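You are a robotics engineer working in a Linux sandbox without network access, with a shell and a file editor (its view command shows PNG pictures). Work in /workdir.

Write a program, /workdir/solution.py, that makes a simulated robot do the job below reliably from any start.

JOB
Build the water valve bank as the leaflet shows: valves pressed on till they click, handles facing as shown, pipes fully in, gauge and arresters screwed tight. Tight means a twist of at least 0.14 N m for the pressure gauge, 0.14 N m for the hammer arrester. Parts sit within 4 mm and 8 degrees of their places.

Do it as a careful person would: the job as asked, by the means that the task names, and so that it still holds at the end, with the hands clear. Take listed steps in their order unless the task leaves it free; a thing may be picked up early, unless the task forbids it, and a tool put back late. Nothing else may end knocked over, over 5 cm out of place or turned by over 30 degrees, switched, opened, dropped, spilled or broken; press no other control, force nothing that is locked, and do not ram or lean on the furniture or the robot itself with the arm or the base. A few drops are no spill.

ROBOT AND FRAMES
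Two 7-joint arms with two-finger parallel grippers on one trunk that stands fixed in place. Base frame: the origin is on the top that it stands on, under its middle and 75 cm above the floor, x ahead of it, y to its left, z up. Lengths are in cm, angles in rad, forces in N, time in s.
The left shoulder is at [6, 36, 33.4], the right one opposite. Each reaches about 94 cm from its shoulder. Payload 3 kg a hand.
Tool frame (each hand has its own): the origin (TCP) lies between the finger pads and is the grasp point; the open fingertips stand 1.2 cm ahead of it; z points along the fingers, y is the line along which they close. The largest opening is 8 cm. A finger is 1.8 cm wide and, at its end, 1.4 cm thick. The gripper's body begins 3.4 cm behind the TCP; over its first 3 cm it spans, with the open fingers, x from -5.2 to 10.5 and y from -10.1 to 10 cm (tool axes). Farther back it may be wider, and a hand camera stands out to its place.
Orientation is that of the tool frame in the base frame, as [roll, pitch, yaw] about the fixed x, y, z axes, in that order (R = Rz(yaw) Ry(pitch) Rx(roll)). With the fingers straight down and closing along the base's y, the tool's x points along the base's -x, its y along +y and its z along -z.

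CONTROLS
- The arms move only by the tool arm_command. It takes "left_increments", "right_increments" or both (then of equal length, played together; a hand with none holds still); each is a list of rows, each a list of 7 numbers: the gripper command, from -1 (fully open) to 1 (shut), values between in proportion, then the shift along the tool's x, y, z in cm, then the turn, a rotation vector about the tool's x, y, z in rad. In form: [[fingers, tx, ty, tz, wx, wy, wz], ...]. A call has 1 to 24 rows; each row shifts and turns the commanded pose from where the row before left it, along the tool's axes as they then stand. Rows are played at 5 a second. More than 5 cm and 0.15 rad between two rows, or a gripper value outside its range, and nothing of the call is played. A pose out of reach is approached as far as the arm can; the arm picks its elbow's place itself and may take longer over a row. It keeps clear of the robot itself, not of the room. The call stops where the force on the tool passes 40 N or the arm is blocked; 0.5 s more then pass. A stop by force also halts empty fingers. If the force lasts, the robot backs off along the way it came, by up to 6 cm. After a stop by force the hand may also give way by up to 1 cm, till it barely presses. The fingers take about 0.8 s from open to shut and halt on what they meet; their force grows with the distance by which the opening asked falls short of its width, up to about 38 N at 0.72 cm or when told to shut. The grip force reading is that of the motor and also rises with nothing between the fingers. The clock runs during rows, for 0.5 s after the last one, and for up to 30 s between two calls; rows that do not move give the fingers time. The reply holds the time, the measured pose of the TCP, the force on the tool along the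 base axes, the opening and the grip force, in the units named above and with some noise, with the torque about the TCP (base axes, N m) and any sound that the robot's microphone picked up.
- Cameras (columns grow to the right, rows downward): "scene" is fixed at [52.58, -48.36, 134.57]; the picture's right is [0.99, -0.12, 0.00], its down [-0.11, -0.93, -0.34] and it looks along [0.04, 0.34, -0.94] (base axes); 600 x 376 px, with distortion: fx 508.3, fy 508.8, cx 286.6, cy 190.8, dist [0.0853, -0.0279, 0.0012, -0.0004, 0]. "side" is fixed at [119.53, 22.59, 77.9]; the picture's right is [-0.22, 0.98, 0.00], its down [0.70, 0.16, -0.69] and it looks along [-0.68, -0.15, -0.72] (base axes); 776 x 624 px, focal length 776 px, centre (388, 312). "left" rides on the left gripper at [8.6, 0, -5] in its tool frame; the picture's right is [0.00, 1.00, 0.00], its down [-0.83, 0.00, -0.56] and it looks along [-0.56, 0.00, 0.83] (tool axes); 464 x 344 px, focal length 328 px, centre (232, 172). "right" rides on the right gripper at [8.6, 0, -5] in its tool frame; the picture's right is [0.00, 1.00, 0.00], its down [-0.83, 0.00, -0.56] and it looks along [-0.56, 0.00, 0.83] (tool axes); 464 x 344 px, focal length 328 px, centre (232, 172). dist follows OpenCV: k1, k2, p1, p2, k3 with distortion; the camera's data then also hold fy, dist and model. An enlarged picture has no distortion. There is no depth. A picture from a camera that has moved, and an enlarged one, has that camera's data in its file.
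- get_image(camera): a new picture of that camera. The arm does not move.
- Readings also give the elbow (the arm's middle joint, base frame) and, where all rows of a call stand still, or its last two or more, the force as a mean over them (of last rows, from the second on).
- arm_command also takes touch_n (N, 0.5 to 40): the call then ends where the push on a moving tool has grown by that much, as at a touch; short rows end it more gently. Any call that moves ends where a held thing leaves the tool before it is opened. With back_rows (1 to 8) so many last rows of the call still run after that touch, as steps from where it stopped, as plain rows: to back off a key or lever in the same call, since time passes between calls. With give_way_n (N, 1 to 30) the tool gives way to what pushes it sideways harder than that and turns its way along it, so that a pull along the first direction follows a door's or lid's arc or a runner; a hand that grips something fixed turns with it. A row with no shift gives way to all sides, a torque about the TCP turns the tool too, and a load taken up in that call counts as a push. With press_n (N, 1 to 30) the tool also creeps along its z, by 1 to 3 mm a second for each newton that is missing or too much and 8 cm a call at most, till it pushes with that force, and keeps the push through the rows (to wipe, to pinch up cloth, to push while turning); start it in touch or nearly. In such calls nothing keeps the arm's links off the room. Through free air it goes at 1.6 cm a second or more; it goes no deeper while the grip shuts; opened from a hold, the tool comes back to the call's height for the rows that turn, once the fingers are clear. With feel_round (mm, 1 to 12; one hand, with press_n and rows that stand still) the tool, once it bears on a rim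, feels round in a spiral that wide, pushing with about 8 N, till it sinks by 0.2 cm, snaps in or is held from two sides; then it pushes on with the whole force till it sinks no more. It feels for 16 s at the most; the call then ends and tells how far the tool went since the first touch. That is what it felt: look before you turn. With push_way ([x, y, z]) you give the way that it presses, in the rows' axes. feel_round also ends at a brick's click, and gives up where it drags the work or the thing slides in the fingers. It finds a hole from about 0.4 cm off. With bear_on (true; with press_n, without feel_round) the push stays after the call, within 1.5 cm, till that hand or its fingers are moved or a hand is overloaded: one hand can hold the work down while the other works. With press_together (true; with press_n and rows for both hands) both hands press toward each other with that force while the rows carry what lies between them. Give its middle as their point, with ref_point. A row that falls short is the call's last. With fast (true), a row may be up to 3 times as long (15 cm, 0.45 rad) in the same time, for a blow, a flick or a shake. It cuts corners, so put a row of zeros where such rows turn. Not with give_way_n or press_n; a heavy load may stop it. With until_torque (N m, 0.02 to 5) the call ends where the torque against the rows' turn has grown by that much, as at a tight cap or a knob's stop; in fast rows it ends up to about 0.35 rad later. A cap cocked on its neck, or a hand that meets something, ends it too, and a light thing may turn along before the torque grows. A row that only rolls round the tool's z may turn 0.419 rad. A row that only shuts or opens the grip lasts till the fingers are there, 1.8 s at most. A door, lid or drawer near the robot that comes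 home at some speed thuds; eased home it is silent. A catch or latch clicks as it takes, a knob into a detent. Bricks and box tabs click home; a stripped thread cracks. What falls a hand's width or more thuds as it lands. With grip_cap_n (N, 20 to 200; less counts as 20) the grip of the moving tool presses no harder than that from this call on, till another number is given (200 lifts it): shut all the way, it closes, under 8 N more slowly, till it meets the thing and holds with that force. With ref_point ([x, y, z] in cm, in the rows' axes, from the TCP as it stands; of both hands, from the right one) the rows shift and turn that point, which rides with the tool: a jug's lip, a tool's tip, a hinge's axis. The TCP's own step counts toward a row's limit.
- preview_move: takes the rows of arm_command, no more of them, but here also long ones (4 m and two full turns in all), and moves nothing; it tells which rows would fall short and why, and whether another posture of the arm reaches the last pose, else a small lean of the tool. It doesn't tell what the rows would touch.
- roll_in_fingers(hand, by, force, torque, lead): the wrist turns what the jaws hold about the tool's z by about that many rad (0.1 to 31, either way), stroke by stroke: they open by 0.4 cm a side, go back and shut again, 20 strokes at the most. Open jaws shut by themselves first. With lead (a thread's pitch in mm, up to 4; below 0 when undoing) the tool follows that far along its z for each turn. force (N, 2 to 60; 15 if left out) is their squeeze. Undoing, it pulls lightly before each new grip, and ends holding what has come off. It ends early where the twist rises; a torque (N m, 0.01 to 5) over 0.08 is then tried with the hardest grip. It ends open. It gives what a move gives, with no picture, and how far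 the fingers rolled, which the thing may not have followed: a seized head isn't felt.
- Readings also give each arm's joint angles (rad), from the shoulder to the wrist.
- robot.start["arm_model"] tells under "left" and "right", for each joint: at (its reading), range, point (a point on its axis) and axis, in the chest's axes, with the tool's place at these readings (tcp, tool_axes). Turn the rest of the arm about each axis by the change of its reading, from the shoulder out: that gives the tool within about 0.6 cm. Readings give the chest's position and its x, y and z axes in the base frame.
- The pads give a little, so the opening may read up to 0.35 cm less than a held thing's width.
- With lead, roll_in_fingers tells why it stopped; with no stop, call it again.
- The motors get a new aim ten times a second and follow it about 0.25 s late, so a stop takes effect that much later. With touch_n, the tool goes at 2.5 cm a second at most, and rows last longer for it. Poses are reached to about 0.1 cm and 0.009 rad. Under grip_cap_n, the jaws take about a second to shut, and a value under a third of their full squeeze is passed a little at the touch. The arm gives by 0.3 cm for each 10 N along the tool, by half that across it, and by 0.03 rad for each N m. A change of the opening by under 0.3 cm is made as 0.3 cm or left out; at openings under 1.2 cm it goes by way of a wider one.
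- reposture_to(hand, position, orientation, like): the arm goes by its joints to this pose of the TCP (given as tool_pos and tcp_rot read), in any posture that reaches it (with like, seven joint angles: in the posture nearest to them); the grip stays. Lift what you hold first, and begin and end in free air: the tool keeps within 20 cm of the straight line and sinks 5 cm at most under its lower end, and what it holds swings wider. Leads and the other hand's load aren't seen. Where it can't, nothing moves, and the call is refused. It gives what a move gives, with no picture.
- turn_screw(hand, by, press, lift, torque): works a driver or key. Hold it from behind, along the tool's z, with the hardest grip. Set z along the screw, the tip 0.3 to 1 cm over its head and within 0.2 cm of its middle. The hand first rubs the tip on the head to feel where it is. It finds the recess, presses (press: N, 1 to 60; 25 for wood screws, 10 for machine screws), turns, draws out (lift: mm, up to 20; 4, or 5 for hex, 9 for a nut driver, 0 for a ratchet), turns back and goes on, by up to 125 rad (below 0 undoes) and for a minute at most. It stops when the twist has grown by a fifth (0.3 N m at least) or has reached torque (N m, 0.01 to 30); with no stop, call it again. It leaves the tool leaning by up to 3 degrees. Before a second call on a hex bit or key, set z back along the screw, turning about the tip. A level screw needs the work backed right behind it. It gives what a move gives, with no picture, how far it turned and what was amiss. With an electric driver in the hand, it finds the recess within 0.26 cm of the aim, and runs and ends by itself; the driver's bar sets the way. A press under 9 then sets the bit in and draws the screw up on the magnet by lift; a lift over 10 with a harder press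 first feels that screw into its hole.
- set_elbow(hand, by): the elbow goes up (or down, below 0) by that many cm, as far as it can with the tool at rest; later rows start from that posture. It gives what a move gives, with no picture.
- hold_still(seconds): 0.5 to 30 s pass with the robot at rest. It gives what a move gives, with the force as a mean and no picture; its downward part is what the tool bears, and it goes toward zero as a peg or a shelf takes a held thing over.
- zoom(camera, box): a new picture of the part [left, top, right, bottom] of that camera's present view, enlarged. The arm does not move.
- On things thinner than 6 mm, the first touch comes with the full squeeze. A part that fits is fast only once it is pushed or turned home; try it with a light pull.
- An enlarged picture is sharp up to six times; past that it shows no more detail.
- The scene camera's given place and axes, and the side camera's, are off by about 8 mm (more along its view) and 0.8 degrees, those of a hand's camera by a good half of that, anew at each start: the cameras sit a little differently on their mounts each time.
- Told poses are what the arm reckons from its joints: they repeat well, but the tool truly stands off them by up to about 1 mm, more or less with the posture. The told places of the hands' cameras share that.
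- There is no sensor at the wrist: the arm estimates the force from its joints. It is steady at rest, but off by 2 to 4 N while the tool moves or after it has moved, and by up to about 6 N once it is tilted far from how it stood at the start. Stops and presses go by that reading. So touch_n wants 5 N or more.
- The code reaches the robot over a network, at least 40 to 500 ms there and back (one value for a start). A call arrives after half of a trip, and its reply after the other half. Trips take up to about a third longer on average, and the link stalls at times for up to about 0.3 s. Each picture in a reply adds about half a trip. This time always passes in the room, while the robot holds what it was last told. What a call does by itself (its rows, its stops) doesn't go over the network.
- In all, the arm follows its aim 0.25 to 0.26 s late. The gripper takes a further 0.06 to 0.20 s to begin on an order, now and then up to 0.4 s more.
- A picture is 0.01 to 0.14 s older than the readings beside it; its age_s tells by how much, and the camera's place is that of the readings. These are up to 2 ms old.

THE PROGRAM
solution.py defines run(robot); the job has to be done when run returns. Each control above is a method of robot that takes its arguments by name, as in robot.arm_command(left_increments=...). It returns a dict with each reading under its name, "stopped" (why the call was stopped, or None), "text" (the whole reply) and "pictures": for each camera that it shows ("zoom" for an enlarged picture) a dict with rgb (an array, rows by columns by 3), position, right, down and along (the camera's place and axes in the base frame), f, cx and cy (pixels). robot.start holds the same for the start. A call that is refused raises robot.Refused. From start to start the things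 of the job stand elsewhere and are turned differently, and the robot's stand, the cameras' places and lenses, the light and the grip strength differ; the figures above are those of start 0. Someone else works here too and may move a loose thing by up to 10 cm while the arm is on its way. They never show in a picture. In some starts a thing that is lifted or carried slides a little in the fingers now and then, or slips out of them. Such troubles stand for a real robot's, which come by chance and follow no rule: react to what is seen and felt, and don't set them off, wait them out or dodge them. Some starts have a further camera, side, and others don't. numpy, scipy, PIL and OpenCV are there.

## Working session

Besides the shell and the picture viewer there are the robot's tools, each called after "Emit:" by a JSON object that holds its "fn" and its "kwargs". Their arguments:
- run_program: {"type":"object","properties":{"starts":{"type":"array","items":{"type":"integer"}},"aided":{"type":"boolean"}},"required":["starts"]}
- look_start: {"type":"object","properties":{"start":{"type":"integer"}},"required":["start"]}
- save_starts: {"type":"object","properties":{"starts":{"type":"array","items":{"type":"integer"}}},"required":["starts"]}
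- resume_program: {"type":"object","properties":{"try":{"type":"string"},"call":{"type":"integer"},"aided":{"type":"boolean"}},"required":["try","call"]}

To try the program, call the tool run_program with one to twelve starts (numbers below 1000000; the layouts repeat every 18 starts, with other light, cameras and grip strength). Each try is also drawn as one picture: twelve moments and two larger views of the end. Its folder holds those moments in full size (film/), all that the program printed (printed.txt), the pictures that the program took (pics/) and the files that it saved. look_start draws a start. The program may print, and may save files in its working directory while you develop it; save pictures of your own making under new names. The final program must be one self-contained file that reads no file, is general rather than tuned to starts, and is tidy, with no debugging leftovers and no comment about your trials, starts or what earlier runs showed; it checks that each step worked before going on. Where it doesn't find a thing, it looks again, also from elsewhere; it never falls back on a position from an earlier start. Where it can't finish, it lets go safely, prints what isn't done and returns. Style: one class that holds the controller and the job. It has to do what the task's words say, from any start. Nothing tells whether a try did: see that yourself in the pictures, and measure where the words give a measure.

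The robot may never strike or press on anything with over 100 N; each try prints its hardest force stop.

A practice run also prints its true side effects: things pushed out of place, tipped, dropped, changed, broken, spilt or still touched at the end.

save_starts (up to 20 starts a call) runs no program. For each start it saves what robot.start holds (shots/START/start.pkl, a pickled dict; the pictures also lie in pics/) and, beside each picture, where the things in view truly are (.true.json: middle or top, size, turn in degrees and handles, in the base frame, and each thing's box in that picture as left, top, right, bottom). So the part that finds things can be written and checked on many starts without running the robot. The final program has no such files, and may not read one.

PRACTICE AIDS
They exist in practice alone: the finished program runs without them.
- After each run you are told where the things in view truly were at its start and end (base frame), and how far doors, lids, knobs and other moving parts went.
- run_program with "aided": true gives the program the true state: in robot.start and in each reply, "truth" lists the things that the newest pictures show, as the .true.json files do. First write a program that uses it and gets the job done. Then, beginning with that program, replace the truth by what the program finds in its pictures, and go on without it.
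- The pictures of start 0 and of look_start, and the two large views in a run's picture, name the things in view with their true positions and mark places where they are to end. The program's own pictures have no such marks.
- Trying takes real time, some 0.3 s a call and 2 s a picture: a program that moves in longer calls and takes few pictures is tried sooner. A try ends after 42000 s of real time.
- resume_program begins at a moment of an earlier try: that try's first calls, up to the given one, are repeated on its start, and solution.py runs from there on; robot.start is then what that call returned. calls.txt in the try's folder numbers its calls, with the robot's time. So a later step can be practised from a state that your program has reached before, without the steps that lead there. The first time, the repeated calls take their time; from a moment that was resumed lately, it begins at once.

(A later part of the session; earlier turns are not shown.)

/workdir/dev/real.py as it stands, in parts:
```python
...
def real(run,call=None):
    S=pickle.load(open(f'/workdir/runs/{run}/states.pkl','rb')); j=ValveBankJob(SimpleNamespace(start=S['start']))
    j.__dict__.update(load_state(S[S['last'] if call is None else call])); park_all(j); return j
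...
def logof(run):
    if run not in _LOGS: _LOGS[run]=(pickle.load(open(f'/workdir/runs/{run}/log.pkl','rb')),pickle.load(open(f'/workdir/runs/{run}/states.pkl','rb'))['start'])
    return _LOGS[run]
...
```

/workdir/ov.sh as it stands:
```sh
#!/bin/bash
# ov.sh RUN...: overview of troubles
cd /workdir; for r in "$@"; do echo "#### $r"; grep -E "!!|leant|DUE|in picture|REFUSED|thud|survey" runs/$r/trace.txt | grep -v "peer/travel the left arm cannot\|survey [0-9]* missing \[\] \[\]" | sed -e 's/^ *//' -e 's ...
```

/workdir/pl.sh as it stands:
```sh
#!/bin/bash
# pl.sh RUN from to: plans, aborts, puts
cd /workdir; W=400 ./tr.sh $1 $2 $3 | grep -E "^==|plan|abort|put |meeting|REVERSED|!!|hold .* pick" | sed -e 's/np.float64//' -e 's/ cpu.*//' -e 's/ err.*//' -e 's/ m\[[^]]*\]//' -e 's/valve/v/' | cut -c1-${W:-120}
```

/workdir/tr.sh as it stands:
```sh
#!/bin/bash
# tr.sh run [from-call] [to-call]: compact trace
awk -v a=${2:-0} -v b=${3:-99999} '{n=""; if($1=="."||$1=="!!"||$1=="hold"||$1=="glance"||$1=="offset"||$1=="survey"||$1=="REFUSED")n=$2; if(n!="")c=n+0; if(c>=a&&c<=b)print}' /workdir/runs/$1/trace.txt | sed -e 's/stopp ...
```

```bash
cd /workdir && ./tr.sh 033_start261 208 246; ./ov.sh 033_start258 033_start260 033_start262 033_start267 033_start269 033_start271 033_start274
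```

```text
  hold 209 aim m[0.87,0.91,0.9,0.23,0.13] w2.64 tcp[-0.16,-0.08,5.86] ax[0.007,0.003,-1.0] err[0.19,-0.05,0.21] y35.0 t1/0
   aim m[0.93] part-seat [-0.15,-0.16,12.84] bank [0.0,-0.04] 0.2 spin [-0.004,-0.001,0.032]
  hold 212 aim m[0.91] w2.64 tcp[-0.14,-0.07,5.82] ax[0.012,0.004,-1.0] err[0.2,0.06,0.18] y37.0 t1/0
   aim m[0.92] part-seat [0.0,0.01,5.2] bank [0.03,-0.05] 0.2 spin [0.001,-0.005,0.003]
  hold 214 aim m[0.89,0.96,0.95,0.19,0.12] w2.64 tcp[-0.16,-0.09,5.84] ax[0.011,0.003,-1.0] err[0.24,0.07,0.17] y38.0 t1/0
   aim m[0.9] part-seat [-0.05,0.0,3.3] bank [0.04,-0.03] 0.3 spin [-0.0,-0.004,-0.005]
    . 216 t661 set_on arm_ l {touch_n: 6} p[38.38,-1.03,13.52] F[0.2,0.3,-2.2] Tz0.07 w2.64  ["TOUCH row 8
    . 217 t664 set_on arm_ l {press_n: 24} p[38.47,-1.09,12.49] F[-1.9,5.8,21.5] Tz-0.04 w2.64  [heard: snap]
  hold 218 aim m[0.9] w2.64 tcp[-0.1,-0.06,5.78] ax[0.012,0.012,-1.0] err[0.18,-0.01,0.22] y38.0 t1/0
   aim m[0.86] part-seat [0.1,-0.06,0.22] bank [0.04,-0.02] 0.4 spin [-0.001,-0.0,-0.002]
    . 219 t666 press_home arm_ l {press_n: 30} p[38.51,-1.08,12.48] F[-1.1,8.8,28.3] Tz-0.04 w2.64  []
    . 220 t668 press_home arm_ l {press_n: 5} p[38.45,-1.07,12.49] F[3.1,1.0,5.1] Tz-0.09 w2.64  []
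  hold 221 aim m[0.89,0.92,0.46,0.21,0.13] w2.64 tcp[-0.09,-0.06,5.78] ax[0.013,0.011,-1.0] err[0.16,0.01,0.22] y38.0 t1/0
   aim m[0.86] part-seat [0.1,-0.05,0.21] bank [0.03,-0.01] 0.4 spin [0.003,0.002,0.002]
  offset 224 red valve at port 1 m[0.9] 0.85 z0.22 spin-5.7 err[-0.01,0.0,0.0] y38.0 t1/0
== red valve at port 1 call 225 t672.8 cpu 159
  plan (right,red valve,[-13.6,4.6,9.5],use,0,w,2.7,np.float64(4.3),lean,0.0,cost,0.02) 0.2s
  offset 232 red valve at port 1 m[0.93] 0.92 z-0.09 spin-6.3 err[0.09,0.03,0.0] y38.0 t1/0
    . 236 t695 press_home arm_ r {press_n: 30} p[38.56,-0.93,11.8] F[-8.7,-5.7,29.8] Tz-0.19 w2.57  []
    . 237 t697 press_home arm_ r {press_n: 30} p[38.56,-0.93,11.8] F[-8.9,-5.9,29.8] Tz-0.16 w2.57  []
    . 238 t699 press_home arm_ r {press_n: 5} p[38.57,-0.94,11.8] F[-2.2,1.3,5.0] Tz-0.16 w2.57  []
  hold 239 aim m[0.9] w2.57 tcp[-0.0,0.0,5.33] ax[-0.013,-0.001,-1.0] err[0.03,-0.0,-0.02] y39.0 t0/1
   aim m[0.9] part-seat [0.03,-0.0,-0.02] bank [0.12,-0.07] 0.2 spin [0.011,0.003,0.086]
  hold 241 aim m[0.93] w2.57 tcp[-0.02,0.01,5.36] ax[-0.016,-0.002,-1.0] err[0.08,0.01,-0.04] y43.0 t0/1
   aim m[0.9] part-seat [0.03,-0.0,-0.04] bank [0.11,-0.1] 0.2 spin [0.011,0.004,-0.001]
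  offset 245 red valve at port 1 m[0.93] 0.91 z0.01 spin-1.7 err[0.04,-0.05,0.0] y43.0 t0/0
== red valve at port 2 call 246 t705.5 cpu 161
  plan (left,red valve,[-9.8,13.9,2.4],use,1,w,4.15,np.float64(5.75),lean,0.02,cost,4.3) 1.1s
  plan (left,blue valve,[-15.6,11.6,2.3],use,2,w,4.15,np.float64(5.75),lean,0.31,cost,8.77) 30.3s
  plan None 0.0s
  plan (left,red valve,[-9.8,13.9,2.4],use,1,w,4.15,np.float64(5.75),lean,0.02,cost,4.3) 1.4s
#### 033_start258
survey 66 missing [] [(bv,[-22.6,1.6,3.9],0.72)] 52s
REFUSED 474 reposture_to left [21.0,-21.0,18.0] it found no way there; nothing moved
!! 475 fetch/pick/travel the left arm did not get through (out of reach)
REFUSED 654 reposture_to left [21.0,-21.0,18.0] it found no way there; nothing moved
!! 655 fetch/pick/travel the left arm did not get through (out of reach)
inspect 806  rv0.87/0.2/15 rv0.88/0.0/2 rv0.88/0.0/2 bv0.87/0.0/0 bv0.91/0.1/0 bv0.90/0.1/1 bv0.89/0.0/0 DUE
#### 033_start260
survey 66 missing [] [(gg,[36.4,13.8,3.4],0.71),(rv,[-26.1,9.1,3.9],0.67)] 42s
REFUSED 523 reposture_to left [32.0,-9.0,20.0] it found no way there; nothing moved
!! 645 fetch no blue valve could be taken
#### 033_start262
!! 605 fetch/pick/check_hold the blue valve NOTHELD left
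REFUSED 633 reposture_to left [31.0,-30.0,18.0] it found no way there; nothing moved
inspect 828  rv0.91/0.0/2 rv0.85/0.0/3 rv0.85/0.0/1 bv0.85/0.2/19 bv0.89/0.1/2 bv0.88/0.1/2 bv0.87/0.0/4 rp0.88/0.9/0 rp0.90/0.7/0 rp0.84/0.6/0 DUE
#### 033_start267
survey 66 missing [] [(bv,[-22.5,1.6,3.9],0.61)] 48s
!! note 482 draw_off False
#### 033_start269
survey 66 missing [] [(gg,[43.1,-8.3,2.4],0.72)] 38s
!! 77 fetch/pick/check_hold the gauge NOTHELD left
!! 447 fetch/hand_over/check_hold the red valve NOTHELD left
survey 479 missing [] [(bv,[-31.1,-12.7,1.9],0.74)] 8s
#### 033_start271
survey 66 missing [] [(bv,[-39.5,7.6,2.0],0.75),(bv,[-21.4,6.0,2.3],0.73)] 60s
REFUSED 320 reposture_to left [26.0,-26.0,18.0] it found no way there; nothing moved
!! 527 fetch/pick the right hand did not arrive (it fell short)
!! 1007 set_on the blue pipe did not go onto its mate
#### 033_start274
REFUSED 371 reposture_to left [30.0,-28.0,18.0] it found no way there; nothing moved
!! 504 fetch/put_down the left hand SLIP
!! 595 fetch/pick the left hand missed the blue valve
```

```bash
cd /workdir && W=260 ./tr.sh 033_start258 466 478; echo ....; W=200 ./pl.sh 033_start260 540 700; echo ....; W=260 ./tr.sh 033_start271 515 530; echo ....; W=230 ./tr.sh 033_start274 585 597; grep -n "force on the tool pass\|over 40\|40 N" runs/033_start274/trace.txt runs/033_start269/trace.txt | cut -c1-330
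```

```text
    . 466 t1291 press_home arm_ r {press_n: 30} p[45.1,-7.5,11.93] F[-10.8,-7.8,29.8] Tz0.18 w2.57  []
    . 467 t1293 press_home arm_ r {press_n: 5} p[45.09,-7.5,11.93] F[-1.4,-1.0,3.5] Tz0.13 w2.57  []
  hold 468 aim m[1.0] w2.57 tcp[0.05,0.08,5.35] ax[-0.005,-0.002,-1.0] err[-0.11,-0.02,0.09] y45.0 t0/0
   aim m[0.92] part-seat [0.02,0.02,0.04] bank [-0.01,0.07] 0.3 spin [0.001,-0.0,0.002]
  offset 471 blue valve at port 1 m[0.83] 0.98 z0.06 spin-0.1 err[-0.12,-0.05,0.0] y45.0 t0/0
== blue valve at port 2 call 472 t1298.2 cpu 384
  plan None 0.0s
  plan (left,blue valve,[-39.7,8.0,2.2],use,1,w,2.7,np.float64(4.3),lean,0.26,cost,4.27) 2.8s
   REFUSED 474 reposture_to left [21.0,-21.0,18.0] it found no way there; nothing moved
    . 475 t1313 travel arm_ l {} p[22.55,-20.49,18.75] F[-0.1,1.1,-1.2] Tz0.07 w3.82  [left hand out of reach,approached as far as the arm can: row 24 (row 24: the arm would meet the other arm; short by 1.7 cm and 0.07 rad)]
   !! 475 fetch/pick/travel the left arm did not get through (out of reach) fit 0.98
blue valve at port 2: the left arm did not get through (out of reach)
    . 476 t1314 withdraw arm_ l {} p[22.59,-20.49,18.84] F[-0.1,1.2,-1.5] Tz0.02 w3.82  [left hand out of reach,approached as far as the arm can: row 1 (row 1: the arm would meet the other arm; short by 1.2 cm and 0.0 rad)]
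    . 477 t1315 withdraw arm_ l {} p[22.59,-20.49,18.83] F[-0.1,1.4,-1.5] Tz0.03 w3.82  [left hand out of reach,approached as far as the arm can: row 1 (row 1: the arm would meet the other arm; short by 3.0 cm and 0.0 rad)]
....
== blue v at port 4 call 556 t1243.1
  plan None 0.0s
  plan (left,blue v,[-29.9,18.0,2.0],use,2,w,6.0,(7.6),lean,0.49,cost,6.37) 9.4s
  hold 571 pick w6.05 tcp[0.43,0.78,2.86] ax[-0.003,-1.0,-0.005]
  plan None 1.3s
  plan None 1.4s
  plan (left,blue v,[-29.2,14.5,2.9],use,1,w,4.15,(5.75),lean,0.21,cost,3.2) 0.7s
  plan (right,blue v,[-22.4,14.5,2.9],use,1,w,4.15,(5.75),lean,0.21,cost,3.17) 0.6s
  plan None 1.5s
  plan None 1.3s
  plan None 1.6s
  plan None 1.2s
  plan (left,blue v,[-32.6,14.5,2.9],use,1,w,4.15,(5.75),lean,0.47,cost,3.83) 1.2s
  put [-22.4,14.5,2.9] 0.21
  plan None 0.0s
  plan (right,blue v,[-22.4,14.5,2.9],use,1,w,4.15,(5.75),lean,0.21,cost,3.17) 0.7s
  abort 586 [0.8,0.46] room -0.69 [-0.24,-0.46,-0.61]
  plan None 0.0s
  plan (left,blue v,[-22.9,14.3,2.3],use,1,w,4.15,(5.75),lean,0.04,cost,4.85) 2.5s
  abort 596 [0.24,0.29] room -0.41 [-0.1,0.02,-0.21]
  plan None 0.0s
  plan (left,blue v,[-23.0,14.4,2.3],use,2,w,6.0,(7.6),lean,0.04,cost,5.36) 4.9s
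  abort 603 [0.13,0.46] room -0.92 [0.06,0.12,-0.02]
  plan None 0.0s
  plan (right,blue v,[-23.0,14.4,2.3],use,1,w,4.15,(5.75),lean,0.05,cost,5.78) 9.2s
  abort 611 [0.15,0.15] room -0.09 [0.09,-0.02,-0.12]
  plan None 0.0s
  plan (right,blue v,[-22.9,14.4,2.3],use,2,w,6.0,(7.6),lean,0.28,cost,6.55) 16.2s
  abort 618 [0.18,0.07] room -0.09 [0.01,0.18,0.01]
  plan None 0.0s
  plan (left,blue v,[-22.8,14.5,2.3],use,1,w,4.15,(5.75),lean,0.04,cost,6.66) 20.2s
  abort 626 [0.31,0.08] room -0.15 [-0.12,-0.28,-0.05]
  plan None 0.0s
  plan (left,blue v,[-23.1,14.4,2.3],use,2,w,4.15,(5.75),lean,0.04,cost,7.85) 40.5s
  hold 638 pick w4.09 tcp[0.58,0.11,2.96] ax[1.0,0.0,-0.021]
  plan None 0.5s
  plan None 0.5s
  plan None 1.2s
  plan None 1.7s
  plan None 0.5s
  plan None 1.5s
  plan None 1.5s
  plan None 1.4s
  plan None 0.5s
  plan None 0.5s
  plan None 1.4s
  plan None 0.5s
  plan None 0.6s
  plan None 1.3s
  plan None 0.5s
  plan None 0.6s
  plan None 1.2s
  plan None 0.6s
  plan (left,blue v,[21.8,14.5,2.3],use,1,w,4.15,(5.75),lean,0.02,cost,3.55) 0.5s
  plan None 1.6s
  plan None 1.3s
  plan None 0.8s
  plan (left,blue v,[25.2,14.5,2.3],use,1,w,4.15,(5.75),lean,0.02,cost,3.54) 0.6s
  plan (left,blue v,[25.2,12.0,2.3],use,1,w,4.15,(5.75),lean,0.02,cost,3.99) 0.7s
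  put [25.2,12.0,2.3] 0.0
   !! 645 fetch no blue v could be taken fit 0.9
== blue v at port 4 call 670 t1549.1
  plan None 0.0s
  plan (left,blue v,[25.4,11.7,2.3],use,1,w,4.15,(5.75),lean,0.01,cost,4.01) 0.6s
  hold 682 pick w4.09 tcp[0.74,0.11,1.95] ax[-1.0,-0.0,0.011]
  meeting ([-23.7,3.2,19.8],0.2,0.0) 1.4s
....
  hold 515 pick m[0.99] w4.1 tcp[0.77,0.12,3.03] ax[1.0,0.001,-0.013] err[-0.14,-0.05,0.26] y52.0 t90/89
  plan None 1.4s
  plan None 1.4s
  plan None 1.3s
  plan None 0.7s
  plan None 0.5s
  plan (right,blue valve,[18.4,14.6,2.3],use,1,w,4.15,np.float64(5.75),lean,0.0,cost,3.54) 0.5s
  plan None 1.2s
  plan None 0.5s
  plan None 0.8s
  plan None 1.3s
  plan None 0.5s
  plan None 0.7s
  plan None 1.2s
  plan None 1.2s
  plan None 1.2s
  plan (right,blue valve,[-2.0,14.6,2.3],use,1,w,4.15,np.float64(5.75),lean,0.0,cost,4.25) 0.9s
  plan None 0.5s
    . 518 t1268 put_down arm_ r {touch_n: 6} p[53.44,28.05,3.04] F[1.2,0.6,-0.4] Tz0.08 w4.1  ["TOUCH row 10
  put [18.4,14.6,2.3] -0.0
  plan None 0.0s
  plan (right,blue valve,[18.4,14.6,2.3],use,1,w,4.15,np.float64(5.75),lean,0.0,cost,3.54) 0.6s
  glance 524 True err[-0.01,-0.06,0.15] y-127.0 t90/90 loose 9 of 9
    . 526 t1279 pick arm_ r {} p[54.38,27.58,13.4] F[0.0,-1.1,-0.7] Tz-0.11 w5.8  [right hand out of reach,approached as far as the arm can: row 2 (row 2: the arm is stretched; short by 1.0 cm and 0.0 rad)]
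    . 527 t1280 pick arm_ r {} p[54.33,27.51,12.46] F[0.2,1.1,-0.5] Tz-0.4 w5.8  [right hand out of reach,approached as far as the arm can: row 1 (row 1: the arm is stretched; short by 1.0 cm and 0.017 rad)]
   !! 527 fetch/pick the right hand did not arrive (it fell short) fit 0.89
blue valve at port 3: the right hand did not arrive (it fell short)
    . 528 t1281 withdraw arm_ r {} p[54.25,27.48,15.74] F[0.0,-2.4,-0.3] Tz0.02 w5.8  [right hand out of reach,approached as far as the arm can: row 3 (row 3: the arm is stretched; short by 0.7 cm and 0.0 rad)]
    . 529 t1282 withdraw arm_ r {} p[54.19,27.26,19.06] F[0.7,2.3,-0.3] Tz0.02 w5.8  [right hand out of reach,approached as far as the arm can: row 2 (row 2: the arm is stretched; short by 1.2 cm and 0.0 rad)]
....
  glance 588 True err[0.41,-0.17,0.11] y-175.0 t78/77 loose 8 of 8
  glance 591 True err[0.32,-0.18,0.03] y-175.0 t78/77 loose 8 of 8
   !! 595 fetch/pick the left hand missed the blue valve fit 0.82
blue valve at port 4: the left hand missed the blue valve
runs/033_start274/trace.txt:149:    . 309 t858 set_on arm_ l {'press_n': 24} p[46.19, 6.73, 12.52] F[0.4, 0.3, 1.7] Tz0.17 w2.62  ['heard: snap', 'stopped in row 8 (left hand): the force on the tool passed its limit at 40 N (the readings are from after the stop); the commanded pose is now the mea']
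runs/033_start269/trace.txt:341:    . 650 t1455 set_on arm_ l {'press_n': 24} p[48.83, -3.57, 12.55] F[0.6, 0.6, 1.3] Tz0.04 w2.63  ['heard: snap', 'stopped in row 7 (left hand): the force on the tool passed its limit at 40 N (the readings are from after the stop); the commanded pose is now the mea']
```

```bash
cd /workdir && W=200 ./tr.sh 033_start271 945 1008 | grep -v "^  hold" ; W=260 ./tr.sh 033_start269 68 80
```

```text
   aim m[0.82] part-seat [-0.15,0.01,13.7] bank [0.06,0.17] 0.6 spin [0.005,0.001,0.0]
   aim m[0.83] part-seat [-0.06,-0.06,5.3] bank [0.09,0.19] 0.6 spin [0.008,-0.005,0.0]
   aim m[0.85] part-seat [-0.05,-0.03,3.55] bank [0.07,0.17] 0.6 spin [0.0,-0.003,-0.0]
    . 956 t2022 set_on arm_ l {press_n: 24} p[52.96,0.28,17.74] F[-5.7,1.6,24.8] Tz0.21 w1.49  []
   aim m[0.85] part-seat [0.1,-0.11,2.44] bank [0.1,0.2] 0.6 spin [-0.002,-0.009,-0.0]
    . 958 t2025 set_on arm_ l {press_n: 4} p[52.9,0.37,17.76] F[0.4,-1.6,3.8] Tz0.08 w1.49  []
   aim m[0.84] part-seat [0.22,0.04,2.35] bank [0.09,0.19] 0.6 spin [-0.002,0.01,-0.0]
   aim m[0.85] part-seat [0.35,0.09,3.32] bank [0.09,0.2] 0.6 spin [-0.004,0.027,-0.0]
    . 966 t2032 set_on arm_ l {touch_n: 6} p[52.63,0.31,20.02] F[1.2,-0.9,-0.9] Tz0.07 w1.49  ["TOUCH row 3
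    . 967 t2049 set_on arm_ l {press_n: 28,feel_round: 2} p[52.76,0.3,20.0] F[-0.7,0.6,6.2] Tz0.07 w1.49  [went: [0.14,0.02,-0.02]]
    . 968 t2051 set_on arm_ l {press_n: 4} p[52.79,0.28,20.0] F[-0.9,0.4,4.1] Tz0.11 w1.49  []
   aim m[0.85] part-seat [-0.13,-0.08,4.62] bank [0.1,0.18] 0.6 spin [0.009,-0.026,0.0]
   aim m[0.85] part-seat [0.21,0.06,3.42] bank [0.08,0.19] 0.6 spin [-0.003,-0.003,-0.0]
    . 974 t2056 set_on arm_ l {touch_n: 10} p[53.04,0.45,19.97] F[-0.2,-0.8,-0.7] Tz0.15 w1.49  ["TOUCH row 1
    . 975 t2058 set_on arm_ l {touch_n: 6} p[53.04,0.4,19.97] F[1.0,-0.9,-0.5] Tz0.12 w1.49  ["TOUCH row 3
    . 976 t2075 set_on arm_ l {press_n: 28,feel_round: 2} p[53.05,0.47,19.94] F[-1.9,-3.8,6.0] Tz0.15 w1.49  [went: [-0.01,0.08,-0.03]]
    . 977 t2077 set_on arm_ l {press_n: 4} p[53.08,0.5,19.93] F[-0.4,-2.0,3.4] Tz0.19 w1.49  []
   aim m[0.84] part-seat [0.18,0.14,4.52] bank [0.06,0.18] 0.5 spin [0.003,-0.01,0.0]
   aim m[0.84] part-seat [-0.16,-0.1,3.52] bank [0.08,0.18] 0.5 spin [-0.0,0.003,-0.0]
    . 985 t2083 set_on arm_ l {touch_n: 6} p[52.61,0.24,19.96] F[-0.7,-1.7,0.0] Tz0.05 w1.49  ["TOUCH row 3
    . 986 t2100 set_on arm_ l {press_n: 28,feel_round: 2} p[52.47,0.37,19.98] F[2.8,-4.0,7.5] Tz0.1 w1.49  [went: [-0.07,0.09,-0.01]]
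    . 987 t2102 set_on arm_ l {press_n: 4} p[52.39,0.52,19.96] F[1.3,-1.8,3.1] Tz0.03 w1.49  []
   aim m[0.83] part-seat [-0.51,0.18,4.54] bank [0.05,0.18] 0.5 spin [-0.003,-0.016,-0.0]
   aim m[0.82] part-seat [0.46,0.15,3.38] bank [0.07,0.17] 0.5 spin [0.005,0.001,0.0]
    . 993 t2109 set_on arm_ l {touch_n: 6} p[53.42,0.5,18.44] F[0.3,-1.2,-2.3] Tz-0.03 w1.49  ["TOUCH row 8
    . 994 t2114 set_on arm_ l {press_n: 28,feel_round: 2} p[53.31,0.46,17.68] F[-0.6,0.0,1.0] Tz0.04 w1.49  [went: [-0.09,0.05,-0.7],stopped in row 8 (left hand): SANK
   aim m[0.82] part-seat [0.61,0.17,2.65] bank [0.08,0.2] 0.6 spin [-0.015,0.01,0.0]
    . 996 t2118 set_on arm_ l {press_n: 4} p[53.33,0.45,17.68] F[-1.4,0.4,4.1] Tz0.05 w1.49  []
   aim m[0.84] part-seat [1.12,0.39,3.78] bank [0.06,0.18] 0.6 spin [-0.023,0.049,0.0]
   aim m[0.81] part-seat [-0.68,-0.28,3.78] bank [0.08,0.17] 0.5 spin [0.006,-0.008,0.0]
    . 1003 t2125 set_on arm_ l {touch_n: 6} p[52.04,0.1,17.82] F[1.9,-1.4,-3.8] Tz0.03 w1.49  ["TOUCH row 3
    . 1004 t2142 set_on arm_ l {press_n: 28,feel_round: 2} p[51.96,0.13,17.7] F[3.8,-1.8,6.0] Tz-0.03 w1.49  [went: [-0.05,0.02,-0.13]]
    . 1005 t2144 set_on arm_ l {press_n: 4} p[51.91,0.19,17.68] F[2.3,-2.7,4.0] Tz-0.06 w1.49  []
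   !! 1007 set_on the blue pipe did not go onto its mate fit 0.81
blue pipe at port 3: the blue pipe did not go onto its mate
  plan (right,blue pipe,[-8.8,14.6,5.9],use,0,w,1.5,np.float64(3.1),lean,0.0,cost,0.09) 1.1s
  plan (right,blue pipe,[-12.2,14.6,5.9],use,0,w,1.5,np.float64(3.1),lean,0.0,cost,0.11) 1.2s
  plan (left,blue pipe,[-22.4,5.3,5.9],use,0,w,1.5,np.float64(3.1),lean,0.0,cost,0.03) 0.8s
  glance 69 True err[-0.09,0.12,0.04] y-41.0 t0/0 loose 16 of 17
  glance 71 True err[-0.08,0.14,0.04] y-41.0 t0/0 loose 16 of 17
   !! 77 fetch/pick/check_hold the gauge is not in the left hand as it should be fit 0.14
gauge on the HOT bar: the gauge is not in the left hand as it should be
  plan (left,gauge,[18.5,12.1,3.4],use,0,w,5.0,np.float64(6.6),lean,0.0,cost,0.01) 0.9s
  plan (left,gauge,[21.9,14.6,3.4],use,0,w,5.0,np.float64(6.6),lean,0.0,cost,0.08) 1.0s
  plan (left,gauge,[21.9,14.6,3.4],use,0,w,5.0,np.float64(6.6),lean,0.0,cost,0.01) 0.8s
```

```bash
cd /workdir && W=200 ./tr.sh 033_start271 930 975 | grep -v "^   aim"; sed -n 1,200p src/30_vision.py
```

```text
    . 930 t1987 press_home arm_ l {press_n: 5} p[49.03,-3.51,17.75] F[0.3,-3.7,5.3] Tz0.09 w1.4  []
  offset 934 blue pipe at port 2 m[0.78,0.78] 0.84 z-0.19 spin0.0 err[-0.21,0.08,0.0] y96.0 t0/0
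== blue pipe at port 3 call 935 t1992.0 cpu 495
  plan None 0.0s
  plan (left,blue pipe,[32.5,-8.2,5.9],use,0,w,1.5,np.float64(3.1),lean,0.0,cost,0.01) 1.5s
  glance 938 True err[-0.12,0.04,-0.0] y45.0 t0/0 loose 2 of 2
  glance 940 True err[-0.12,0.02,-0.0] y45.0 t0/0 loose 2 of 2
  hold 946 pick m[0.94] w1.49 tcp[0.11,-0.03,7.6] ax[-0.01,-0.001,-1.0] err[-0.09,0.02,-0.07] y45.0 t0/1
  hold 948 aim m[1.0] w1.49 tcp[0.04,0.0,7.57] ax[-0.011,-0.001,-1.0] err[0.01,0.06,-0.05] y-30.0 t1/0
  hold 951 aim m[0.99] w1.49 tcp[0.09,0.02,7.55] ax[-0.01,-0.008,-1.0] err[0.03,0.04,-0.01] y-30.0 t1/1
  hold 953 aim m[1.0] w1.49 tcp[0.07,0.04,7.54] ax[-0.009,-0.006,-1.0] err[0.03,0.1,0.02] y-30.0 t1/0
    . 956 t2022 set_on arm_ l {press_n: 24} p[52.96,0.28,17.74] F[-5.7,1.6,24.8] Tz0.21 w1.49  []
  hold 957 aim m[0.86,0.74,0.93,0.8,0.8] SLID w1.49 tcp[0.08,0.02,5.09] ax[-0.001,0.004,-1.0] err[0.01,0.05,2.45] y-30.0 t1/1
    . 958 t2025 set_on arm_ l {press_n: 4} p[52.9,0.37,17.76] F[0.4,-1.6,3.8] Tz0.08 w1.49  []
  hold 961 aim m[0.82,1.0] SLID w1.49 tcp[0.1,-0.02,6.71] ax[-0.015,-0.002,-1.0] err[0.03,0.1,0.85] y-30.0 t1/1
  hold 963 aim m[1.0] w1.49 tcp[0.13,-0.18,6.83] ax[-0.044,-0.001,-0.999] err[0.28,0.23,0.72] y-30.0 t1/2
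    . 966 t2032 set_on arm_ l {touch_n: 6} p[52.63,0.31,20.02] F[1.2,-0.9,-0.9] Tz0.07 w1.49  ["TOUCH row 3
    . 967 t2049 set_on arm_ l {press_n: 28,feel_round: 2} p[52.76,0.3,20.0] F[-0.7,0.6,6.2] Tz0.07 w1.49  [went: [0.14,0.02,-0.02]]
    . 968 t2051 set_on arm_ l {press_n: 4} p[52.79,0.28,20.0] F[-0.9,0.4,4.1] Tz0.11 w1.49  []
  hold 971 aim m[0.99] w1.49 tcp[0.14,-0.02,6.71] ax[-0.021,-0.001,-1.0] err[0.18,0.22,0.81] y-30.0 t5/2
  hold 973 aim m[1.0] w1.49 tcp[0.14,-0.04,6.73] ax[-0.021,-0.002,-1.0] err[0.18,0.19,0.83] y-30.0 t4/0
    . 974 t2056 set_on arm_ l {touch_n: 10} p[53.04,0.45,19.97] F[-0.2,-0.8,-0.7] Tz0.15 w1.49  ["TOUCH row 1
    . 975 t2058 set_on arm_ l {touch_n: 6} p[53.04,0.4,19.97] F[1.0,-0.9,-0.5] Tz0.12 w1.49  ["TOUCH row 3
# ---------------------------------------------------------------- pictures

TINTS = {BLUE: ((-168, -158, -135, -125), (0.23, 0.4)), RED: ((-14, -5, 12, 19), (0.18, 0.36)),
         COPPER: ((13, 19, 29, 34), (0.25, 0.45)), BRASS: ((30, 35, 50, 58), (0.5, 0.68))}
TRUST = {BLUE: 1.0, RED: 1.0, WHITE: 0.8, DARK: 0.5, BRASS: 0.4, COPPER: 0.4}
SWELL = 0.04
WOOD_TINT = np.log([1.15, 1.0, 0.79])


def view_of(picture, mount, screens=()):
    """A picture with its camera.

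    `mount` corrects the told place of the camera in all its pictures, `station` in this one alone.
    `screens` are bodies that may hide things.
    """
    rgb = np.asarray(picture["rgb"], np.float32) * mount.gain
    told = frame(picture["position"], axes_from(picture["along"], np.array(picture["right"], float)))
    return SimpleNamespace(rgb=rgb, size=np.array(rgb.shape[1::-1]), f=float(picture["f"]), told=told,
                           centre=np.array([picture["cx"], picture["cy"]]) - 0.5,
                           mount=mount, station=body([]), screens=list(screens))


def camera_pose(view):
    return view.told @ view.mount.pose @ view.station.pose


def project(view, points):
    local = apply(inverse(camera_pose(view)), points)
    return view.centre + view.f * local[..., :2] / np.maximum(local[..., 2:], 0.1)


def rays_of(view, pixels):
    """The camera's place, and the way from it through each pixel."""
    pose, flat = camera_pose(view), (np.asarray(pixels, float) - view.centre) / view.f
    return pose[:3, 3], np.concatenate([flat, np.ones_like(flat[..., :1])], -1) @ pose[:3, :3].T


def in_picture(view, pixels, border=0):
    return ((pixels >= border) & (pixels <= view.size - 1 - border)).all(-1)


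def sampled(image, pixels):
    where = np.asarray(pixels, np.float32)
    return cv2.remap(image, where[..., 0], where[..., 1], cv2.INTER_LINEAR, borderMode=cv2.BORDER_REPLICATE)


def scale_at(view, point):
    """Pixels per cm."""
    return view.f / max(apply(inverse(camera_pose(view)), point)[2], 1.0)


def ramp(value, low, high):
    return np.clip((value - low) / (high - low), 0, 1)


def likeness(rgb, tone):
    """How much each colour looks like the tone, from 0 to about 1."""
    r, g, b = rgb[..., 0], rgb[..., 1], rgb[..., 2]
    top, least = np.maximum(np.maximum(r, g), b), np.minimum(np.minimum(r, g), b)
    vivid = (top - least) / (top + 12)
    if tone == DARK:
        return ramp(top, 125, 85) * ramp(np.abs(r - b), 34, 20)
    if tone == WHITE:
        greenish = np.maximum(g - (r + b) / 2, 0)
        return ramp(vivid, 0.26, 0.15) * (0.45 * ramp(top, 80, 130) + 0.75 * ramp(least - 4 * greenish, 120, 200))
    hue = np.degrees(np.arctan2(1.732 * (g - b), 2 * r - g - b))
    hues, vividness = TINTS[tone]
    if tone == BRASS:
        vivid = vivid + 0.03 * (hue - 37)
    return np.interp(hue, hues, (0, 1, 1, 0)).astype(np.float32) * ramp(vivid, *vividness) * ramp(top, 18, 42)


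def cast(view, bodies, pixels):
    """Depth, body number and tone that each pixel would show."""
    eye, rays = rays_of(view, np.reshape(pixels, (-1, 2)))
    lengths = np.linalg.norm(rays, axis=1)
    axis = unit((rays / lengths[:, None]).mean(0))
    spread = math.acos(min((rays @ axis / lengths).min(), 1))
    depth = np.full(len(rays), np.inf)
    owner, tone = np.full(len(rays), -1), np.zeros(len(rays), int)
    for number, thing in enumerate(bodies):
        start, centre, ways = apply(inverse(thing.pose), eye), axis @ thing.pose[:3, :3], rays @ thing.pose[:3, :3]
        for piece in thing.shape:
            toward = piece.middle - start
            distance = math.sqrt(toward @ toward)
            cone = math.asin(piece.radius / distance) if distance > piece.radius else math.pi
            if cone + spread < math.pi and centre @ toward < distance * math.cos(cone + spread):
                continue
            near = np.flatnonzero(ways @ toward >= distance * math.cos(cone) * lengths)
            slope = (piece.normals @ ways[near].T).astype(np.float32)
            slope[slope == 0] = 1e-9
            steps = (piece.offsets - piece.normals @ start).astype(np.float32)[:, None] / slope
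            enter = np.where(slope < 0, steps, -np.inf).max(0)
            hit = (enter < np.where(slope > 0, steps, np.inf).min(0)) & (enter > 0) & (enter < depth[near])
            near = near[hit]
            depth[near], owner[near], tone[near] = enter[hit], number, piece.tone
    return depth, owner, tone


def pixel_grid(view, thing, count):
    """About that many pixels, spread over the thing's part of the picture."""
    corners = project(view, apply(thing.pose, corners_of(thing.shape)))
    low, high = np.maximum(corners.min(0) - 4, 1), np.minimum(corners.max(0) + 4, view.size - 2)
    if (high - low).min() < 6:
        return None
    stride = max(math.sqrt((high - low).prod() / count), 1.0)
    return np.stack(np.meshgrid(*(np.arange(a, b, stride) for a, b in zip(low, high))), -1)


def balance(views, board, others):
    """Colour gains that take the cast out of these views of the board; its sheen is left alone."""
    colours = []
    for view in views:
        if (grid := pixel_grid(view, board, 1500)) is not None:
            colours.append(sampled(view.rgb, grid).reshape(-1, 3)[cast(view, [board, *others, *view.screens], grid)[1] == 0])
    if sum(map(len, colours)) < 100:
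        return np.ones(3, np.float32)
    tint = np.log(np.median(np.vstack(colours), 0) + 1)
    tint = tint - tint[1] - WOOD_TINT
    tint -= 0.6 * (tint @ unit(WOOD_TINT)) * unit(WOOD_TINT)
    return np.exp(tint.mean() - tint).astype(np.float32)


Edges = namedtuple("Edges", "points normals inner outer")


def expected_edges(view, thing, others):
    """Points on the visible borders between the thing's tones, and along its outline."""
    grid = pixel_grid(view, thing, 9000 if len(thing.shape) > 10 else 1500)
    if grid is None:
        return None
    bodies = [thing, *others, *view.screens]

    def labels(pixels):
        depth, owner, tone = cast(view, bodies, pixels)
        return (owner * 16 + tone).reshape(pixels.shape[:-1]), depth.reshape(pixels.shape[:-1])

    label = labels(grid)[0]
    own = (label >= 0) & (label < 16)
    pairs = [(np.s_[:, :-1], np.s_[:, 1:]), (np.s_[:-1], np.s_[1:])]
    cuts = [(label[p] != label[q]) & (own[p] | own[q]) for p, q in pairs]
    a, b, first = (np.concatenate([source[pair[end]][cut] for pair, cut in zip(pairs, cuts)])
                   for source, end in ((grid, 0), (grid, 1), (label, 0)))
    if len(a) < 8:
        return None
    for _ in range(5):
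        half = (a + b) / 2
        same = (labels(half)[0] == first)[:, None]
        a, b = np.where(same, half, a), np.where(same, b, half)
    (label_a, label_b), (depth_a, depth_b) = labels(np.stack([a, b]))
    swap = depth_b < depth_a
    inner, outer = np.where(swap, label_b, label_a), np.where(swap, label_a, label_b)
    spots = (a + b) / 2
    circle = np.column_stack([np.cos(around(12)), np.sin(around(12))])
    nearby = labels(spots[:, None] + 1.3 * circle)[0]
    inside = nearby == inner[:, None]
    normals = -(inside @ circle)
    crossing = (outer >= 16) & (np.maximum(depth_a, depth_b) < np.minimum(depth_a, depth_b) + 0.05)
    keep = ((inner >= 0) & (inner < 16) & ~crossing & (outer % 16 != PLAIN) & (np.abs(inside.sum(1) - 6) <= 1)
            & (inside | (nearby == outer[:, None])).all(1) & (np.linalg.norm(normals, axis=1) > 3))
    if keep.sum() < 6:
        return None
    eye, rays = rays_of(view, spots[keep])
    points = apply(inverse(thing.pose), eye + rays * np.minimum(depth_a, depth_b)[keep, None])
    return Edges(points, normals[keep] / np.linalg.norm(normals[keep], axis=1)[:, None],
                 inner[keep], np.where(outer[keep] < 0, NOTHING, outer[keep] % 16))


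def strongest_changes(colours, offsets, span):
    """Where the colour changes most along each row, for surfaces that mirror and have no tone to go by."""
    change = np.linalg.norm(colours[:, 2:] - colours[:, :-2], axis=2) / (colours[:, 1:-1].mean(2) + 60)
    places, rows = offsets[2:-2], np.arange(len(colours))
    peaks = (change[:, 1:-1] >= np.maximum(change[:, 2:], change[:, :-2])) & (np.abs(places) <= span)
    best = np.argmax(np.minimum(change[:, 1:-1], 0.45) * peaks * np.exp(-0.7 * (places / span) ** 2), 1)
    before, peak, after = (change[rows, best + k] for k in range(3))
    between_pixels = np.clip((after - before) / (4 * peak - 2 * (before + after) + 1e-6), -0.5, 0.5)
    return places[best] + between_pixels, 0.7 * ramp(peak, 0.06, 0.24) * peaks[rows, best]


def measured_edges(view, thing, edges, span):
    """Where each expected edge is found along its normal, in pixels, and how clear it is."""
    spots = project(view, apply(thing.pose, edges.points))
    side = 3
    offsets = np.arange(-span - side - 1, span + side + 2)
    colours = sampled(view.rgb, spots[:, None] + offsets[:, None] * edges.normals[:, None])
    leaning, trust = np.zeros(colours.shape[:2]), np.zeros(len(spots))
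    for tone, worth in TRUST.items():
        for tones, sign in ((edges.inner, 1), (edges.outer, -1)):
            rows = (tones == tone) & (edges.inner != edges.outer)
            if rows.any():
                leaning[rows] += sign * worth * likeness(colours[rows], tone)
                trust[rows] += worth
    total = np.cumsum(leaning, 1)
    drop = (2 * total[:, side:-side] - total[:, :-2 * side] - total[:, 2 * side:]) / side
    places = offsets[side:-side] + 0.5
    best = np.argmax(drop * np.exp(-0.35 * (places / span) ** 2), 1)
    rows = np.arange(len(spots))
    clear = drop[rows, best] / np.maximum(trust, 0.1)
    window = colours[rows[:, None], best[:, None] + 1 + np.arange(2 * side)]
    contrast = window[:, 0] - window[:, -1]
```

```bash
cd /workdir && sed -n 200,280p src/30_vision.py; grep -n "def pinned" -A22 src/35_search.py; cat > tmp/v1.py <<'E'
exec(open('/workdir/dev/real.py').read())
run='033_start271'
ims=[]
L,_=logof(run)
for n in (953,957,961,963):
    e=next(e for e in L if e['n']==n); ims.append(cv2.imdecode(e['pic']['rgb'],1)[...,::-1])
cv2.imwrite('/workdir/tmp/a.png',np.vstack([np.hstack(ims[:2]),np.hstack(ims[2:])]))
E
python3 tmp/v1.py; sed -n 40,80p dev/real.py
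```

```text
    contrast = window[:, 0] - window[:, -1]
    share = np.einsum("nkc,nc->nk", window - window[:, -1:], contrast) / ((contrast ** 2).sum(1)[:, None] + 1)
    found = places[best] + np.clip(np.clip(share, 0, 1).sum(1) - side, -1.5, 1.5)
    clear = ramp(clear, 0.25, 0.6)
    mirrors = (np.isin(edges.inner, (STEEL, BEVEL, BRASS, COPPER)) | (edges.outer == BEVEL)) & (clear < 0.3)
    if mirrors.any():
        found[mirrors], clear[mirrors] = strongest_changes(colours[mirrors], offsets, span)
        trust[mirrors] = 0.3
    usable = in_picture(view, spots + found[:, None] * edges.normals, side)
    return found, np.minimum(trust, 1) * usable, clear


def slopes(view, thing, edges):
    """Pixel motion along the edge normals for a nudge of the thing and for a nudge of the camera."""
    relative = inverse(camera_pose(view)) @ thing.pose
    local = apply(relative, edges.points)
    along = np.column_stack([edges.normals, -(edges.normals * local[:, :2]).sum(1) / local[:, 2]])
    along *= view.f / local[:, 2:]
    in_thing = along @ relative[:3, :3]
    return np.hstack([in_thing, np.cross(edges.points, in_thing)]), -np.hstack([along, np.cross(local, along)])


def freedom(thing, shift, turn, axes=None, pivot=(0, 0, 0)):
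    """Lets a fit move a body or camera from where it is: by about so much along and about the axes.

    The axes are the thing's own unless given; the turns are about the pivot, in its own frame.
    """
    to_axes = np.eye(3) if axes is None else axes[:3, :3].T @ thing.pose[:3, :3]
    motion = np.block([[to_axes, -to_axes @ np.cross(pivot, -np.eye(3))], [np.zeros((3, 3)), to_axes]])
    motion /= np.concatenate([np.broadcast_to(shift, 3), np.broadcast_to(turn, 3)])[:, None]
    return thing, thing.pose.copy(), motion.T @ motion


def fit(thing, views, others, free, spans=(0.8, 0.4, 0.2, 0.12)):
    """Moves whatever is free till the thing's edges lie on those in the pictures.

    Edges are sought within each of the spans in turn. A last unknown takes up how much too fat or
    thin the light makes the thing look. Returns the share of the edges found in place.
    """
    slots = {id(item): np.s_[6 * k:6 * k + 6] for k, (item, _, _) in enumerate(free)}
    size, matched = 6 * len(free) + 1, 0.0
    for span in spans:
        sightings = [(view, edges) for view in views if (edges := expected_edges(view, thing, others))]
        if not sightings:
            return 0.0
        for _ in range(2):
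            equations = []
            for view, edges in sightings:
                scale = scale_at(view, apply(thing.pose, edges.points.mean(0)))
                reach = int(np.clip(span * scale, 2, 40))
                found, trust, clear = measured_edges(view, thing, edges, reach)
                rows = np.zeros((len(found), size))
                rows[:, -1] = SWELL * scale + 0.3
                by_thing, by_camera = slopes(view, thing, edges)
                for item, slope in ((thing, by_thing), (view.mount, by_camera), (view.station, by_camera)):
                    if id(item) in slots:
                        rows[:, slots[id(item)]] = slope
                noise = 0.4 + 0.012 * scale + 0.12 * reach
                weights = trust * clear * min(1.0, 25 / max(trust @ clear, 1))
                equations.append((rows / noise, found / noise, weights, trust, clear > 0.3,
                                  np.full(len(found), (1.0 + 0.05 * scale) / noise)))
            rows, misses, weights, trust, seen, limits = map(np.concatenate, zip(*equations))
            prior, pull = np.eye(size), np.zeros(size)
            for item, pose, information in free:
                back, slot = inverse(item.pose) @ pose, slots[id(item)]
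                prior[slot, slot] = information
                pull[slot] = information @ np.concatenate([back[:3, 3], rotvec(back)])
            robust = weights
            for _ in range(5):
                step = np.linalg.solve(prior + (rows.T * robust) @ rows, pull + (rows.T * robust) @ misses)
                robust = weights / (1 + ((misses - rows @ step) / 1.5) ** 2)
            for item, _, _ in free:
                item.pose = nudged(item.pose, step[slots[id(item)]])
            matched = trust @ (seen & (np.abs(misses - rows @ step) < limits)) / max(trust.sum(), 50)
        if matched < 0.25:
            break
    return matched


1:def pinned(thing, view, others, way):
2-    """The share found in place of those edges that would show a shift of the thing along the way."""
3-    if (edges := expected_edges(view, thing, others)) is None:
4-        return 0.0
5-    scale = scale_at(view, apply(thing.pose, edges.points.mean(0)))
6-    found, trust, clear = measured_edges(view, thing, edges, max(round(0.15 * scale), 3))
7-    trust *= ramp(np.abs(slopes(view, thing, edges)[0][:, :3] @ (way @ thing.pose[:3, :3])) / scale, 0.1, 0.25)
8-    return trust @ ((clear > 0.3) & (np.abs(found) < 1 + 0.08 * scale)) / max(trust.sum(), 5)
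9-
10-
11-def tone_map(view, tone, blur):
12-    """Where the picture shows the tone; a bright bevel shows as a sharp change of colour."""
13-    if tone == BEVEL:
14-        contrast = cv2.morphologyEx(view.rgb, cv2.MORPH_GRADIENT, np.ones((3, 3)))
15-        return cv2.GaussianBlur(ramp(contrast.max(2) / (view.rgb.mean(2) + 60), 0.1, 0.35), (0, 0), blur)
16-    return cv2.GaussianBlur(likeness(view.rgb, tone), (0, 0), blur)
17-
18-
19-def key_pixels(view, key, spacing):
20-    """Pixels that show the key tone, about `spacing` apart."""
21-    peaks = cv2.dilate(tone_map(view, key, 0.7), np.ones((spacing, spacing)))[::spacing, ::spacing]
22-    return np.argwhere(peaks > (0.65 if key == WHITE else 0.5))[:, ::-1] * float(spacing)
23-
    j.call=lambda *a,**k: {'pictures':{e['cam']:pic,'zoom':pic}}
    return j,j.look(e['cam'])
def overlay(view,bodies,k=2,others=(),cols=((0,255,0),(0,255,255),(255,0,255))):
    im=cv2.resize(np.clip(view.rgb,0,255).astype(np.uint8)[:,:,::-1].copy(),None,fx=k,fy=k,interpolation=cv2.INTER_CUBIC)
    for i,b in enumerate(bodies):
        e=expected_edges(view,b,list(others))
        if e is None: continue
        for p in project(view,apply(b.pose,e.points)):
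            cv2.circle(im,(int(((p[0]+.5)*k-.5)*16),int(((p[1]+.5)*k-.5)*16)),int(6*k),cols[i%len(cols)],-1,cv2.LINE_AA,4)
    return im
def quality(view,bodies,others=(),k=2,span=.15,crop=None):
    im=cv2.resize(np.clip(view.rgb,0,255).astype(np.uint8)[:,:,::-1].copy(),None,fx=k,fy=k,interpolation=cv2.INTER_CUBIC); P=[]
    for b in bodies:
        e=expected_edges(view,b,without(list(bodies)+list(others),b))
        if e is None: continue
        sc=scale_at(view,apply(b.pose,e.points.mean(0))); f,tr,cl=measured_edges(view,b,e,int(np.clip(span*sc,2,40)))
        for p,a,t,c in zip(project(view,apply(b.pose,e.points)),f,tr,cl):
            if t>0: P.append(p); cv2.circle(im,(int(((p[0]+.5)*k-.5)*16),int(((p[1]+.5)*k-.5)*16)),int(6*k),(255,0,255) if c<.3 else (0,255,0) if abs(a)<1+.05*sc else (0,255,255),-1,cv2.LINE_AA,4)
    if crop and P:
        c=(np.min(P,0)+np.max(P,0))/2*k; im=cv2.getRectSubPix(im,crop,(float(c[0]),float(c[1])))
    return im
def loadjob(f):
    """views of a job log, as the job had them"""
    L=pickle.load(open(f,'rb')); V=[]
    for e in L:
        if e['pic']['rgb'].ndim<3: e['pic']['rgb']=cv2.imdecode(e['pic']['rgb'],1)
    st0=pickle.load(open('/workdir/shots/4/start.pkl','rb')); j=ValveBankJob(SimpleNamespace(start=st0))
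    for e in L:
        sc=[j.stand,body(RACK,e.get('board',e['bank']))]
        for h in HANDS:
            sc+=hand_bodies(toolof(e['st'],h),e['st'][h+'_width'],h!=e['cam'])
            if h!=e['cam']: sc+=j.link_bodies(h,np.array(e['st'][h+'_joint angles']))
        v=view_of(e['pic'],body([],e['mounts'][e['cam']],gain=np.float32(1)),sc); v.__dict__.update({k:e[k] for k in e if k not in('pic','mounts')})
        v.fix=[body(MANIFOLD.shape,e['bank']),body(BOARD,e.get('board',e['bank'])),body(LEAFLET,e['leaflet'])]; V.append(v)
    return V
def bgr(v): return np.clip(v.rgb,0,255).astype(np.uint8)[:,:,::-1].copy()
NAMED={k.name:k for k in KINDS}
```

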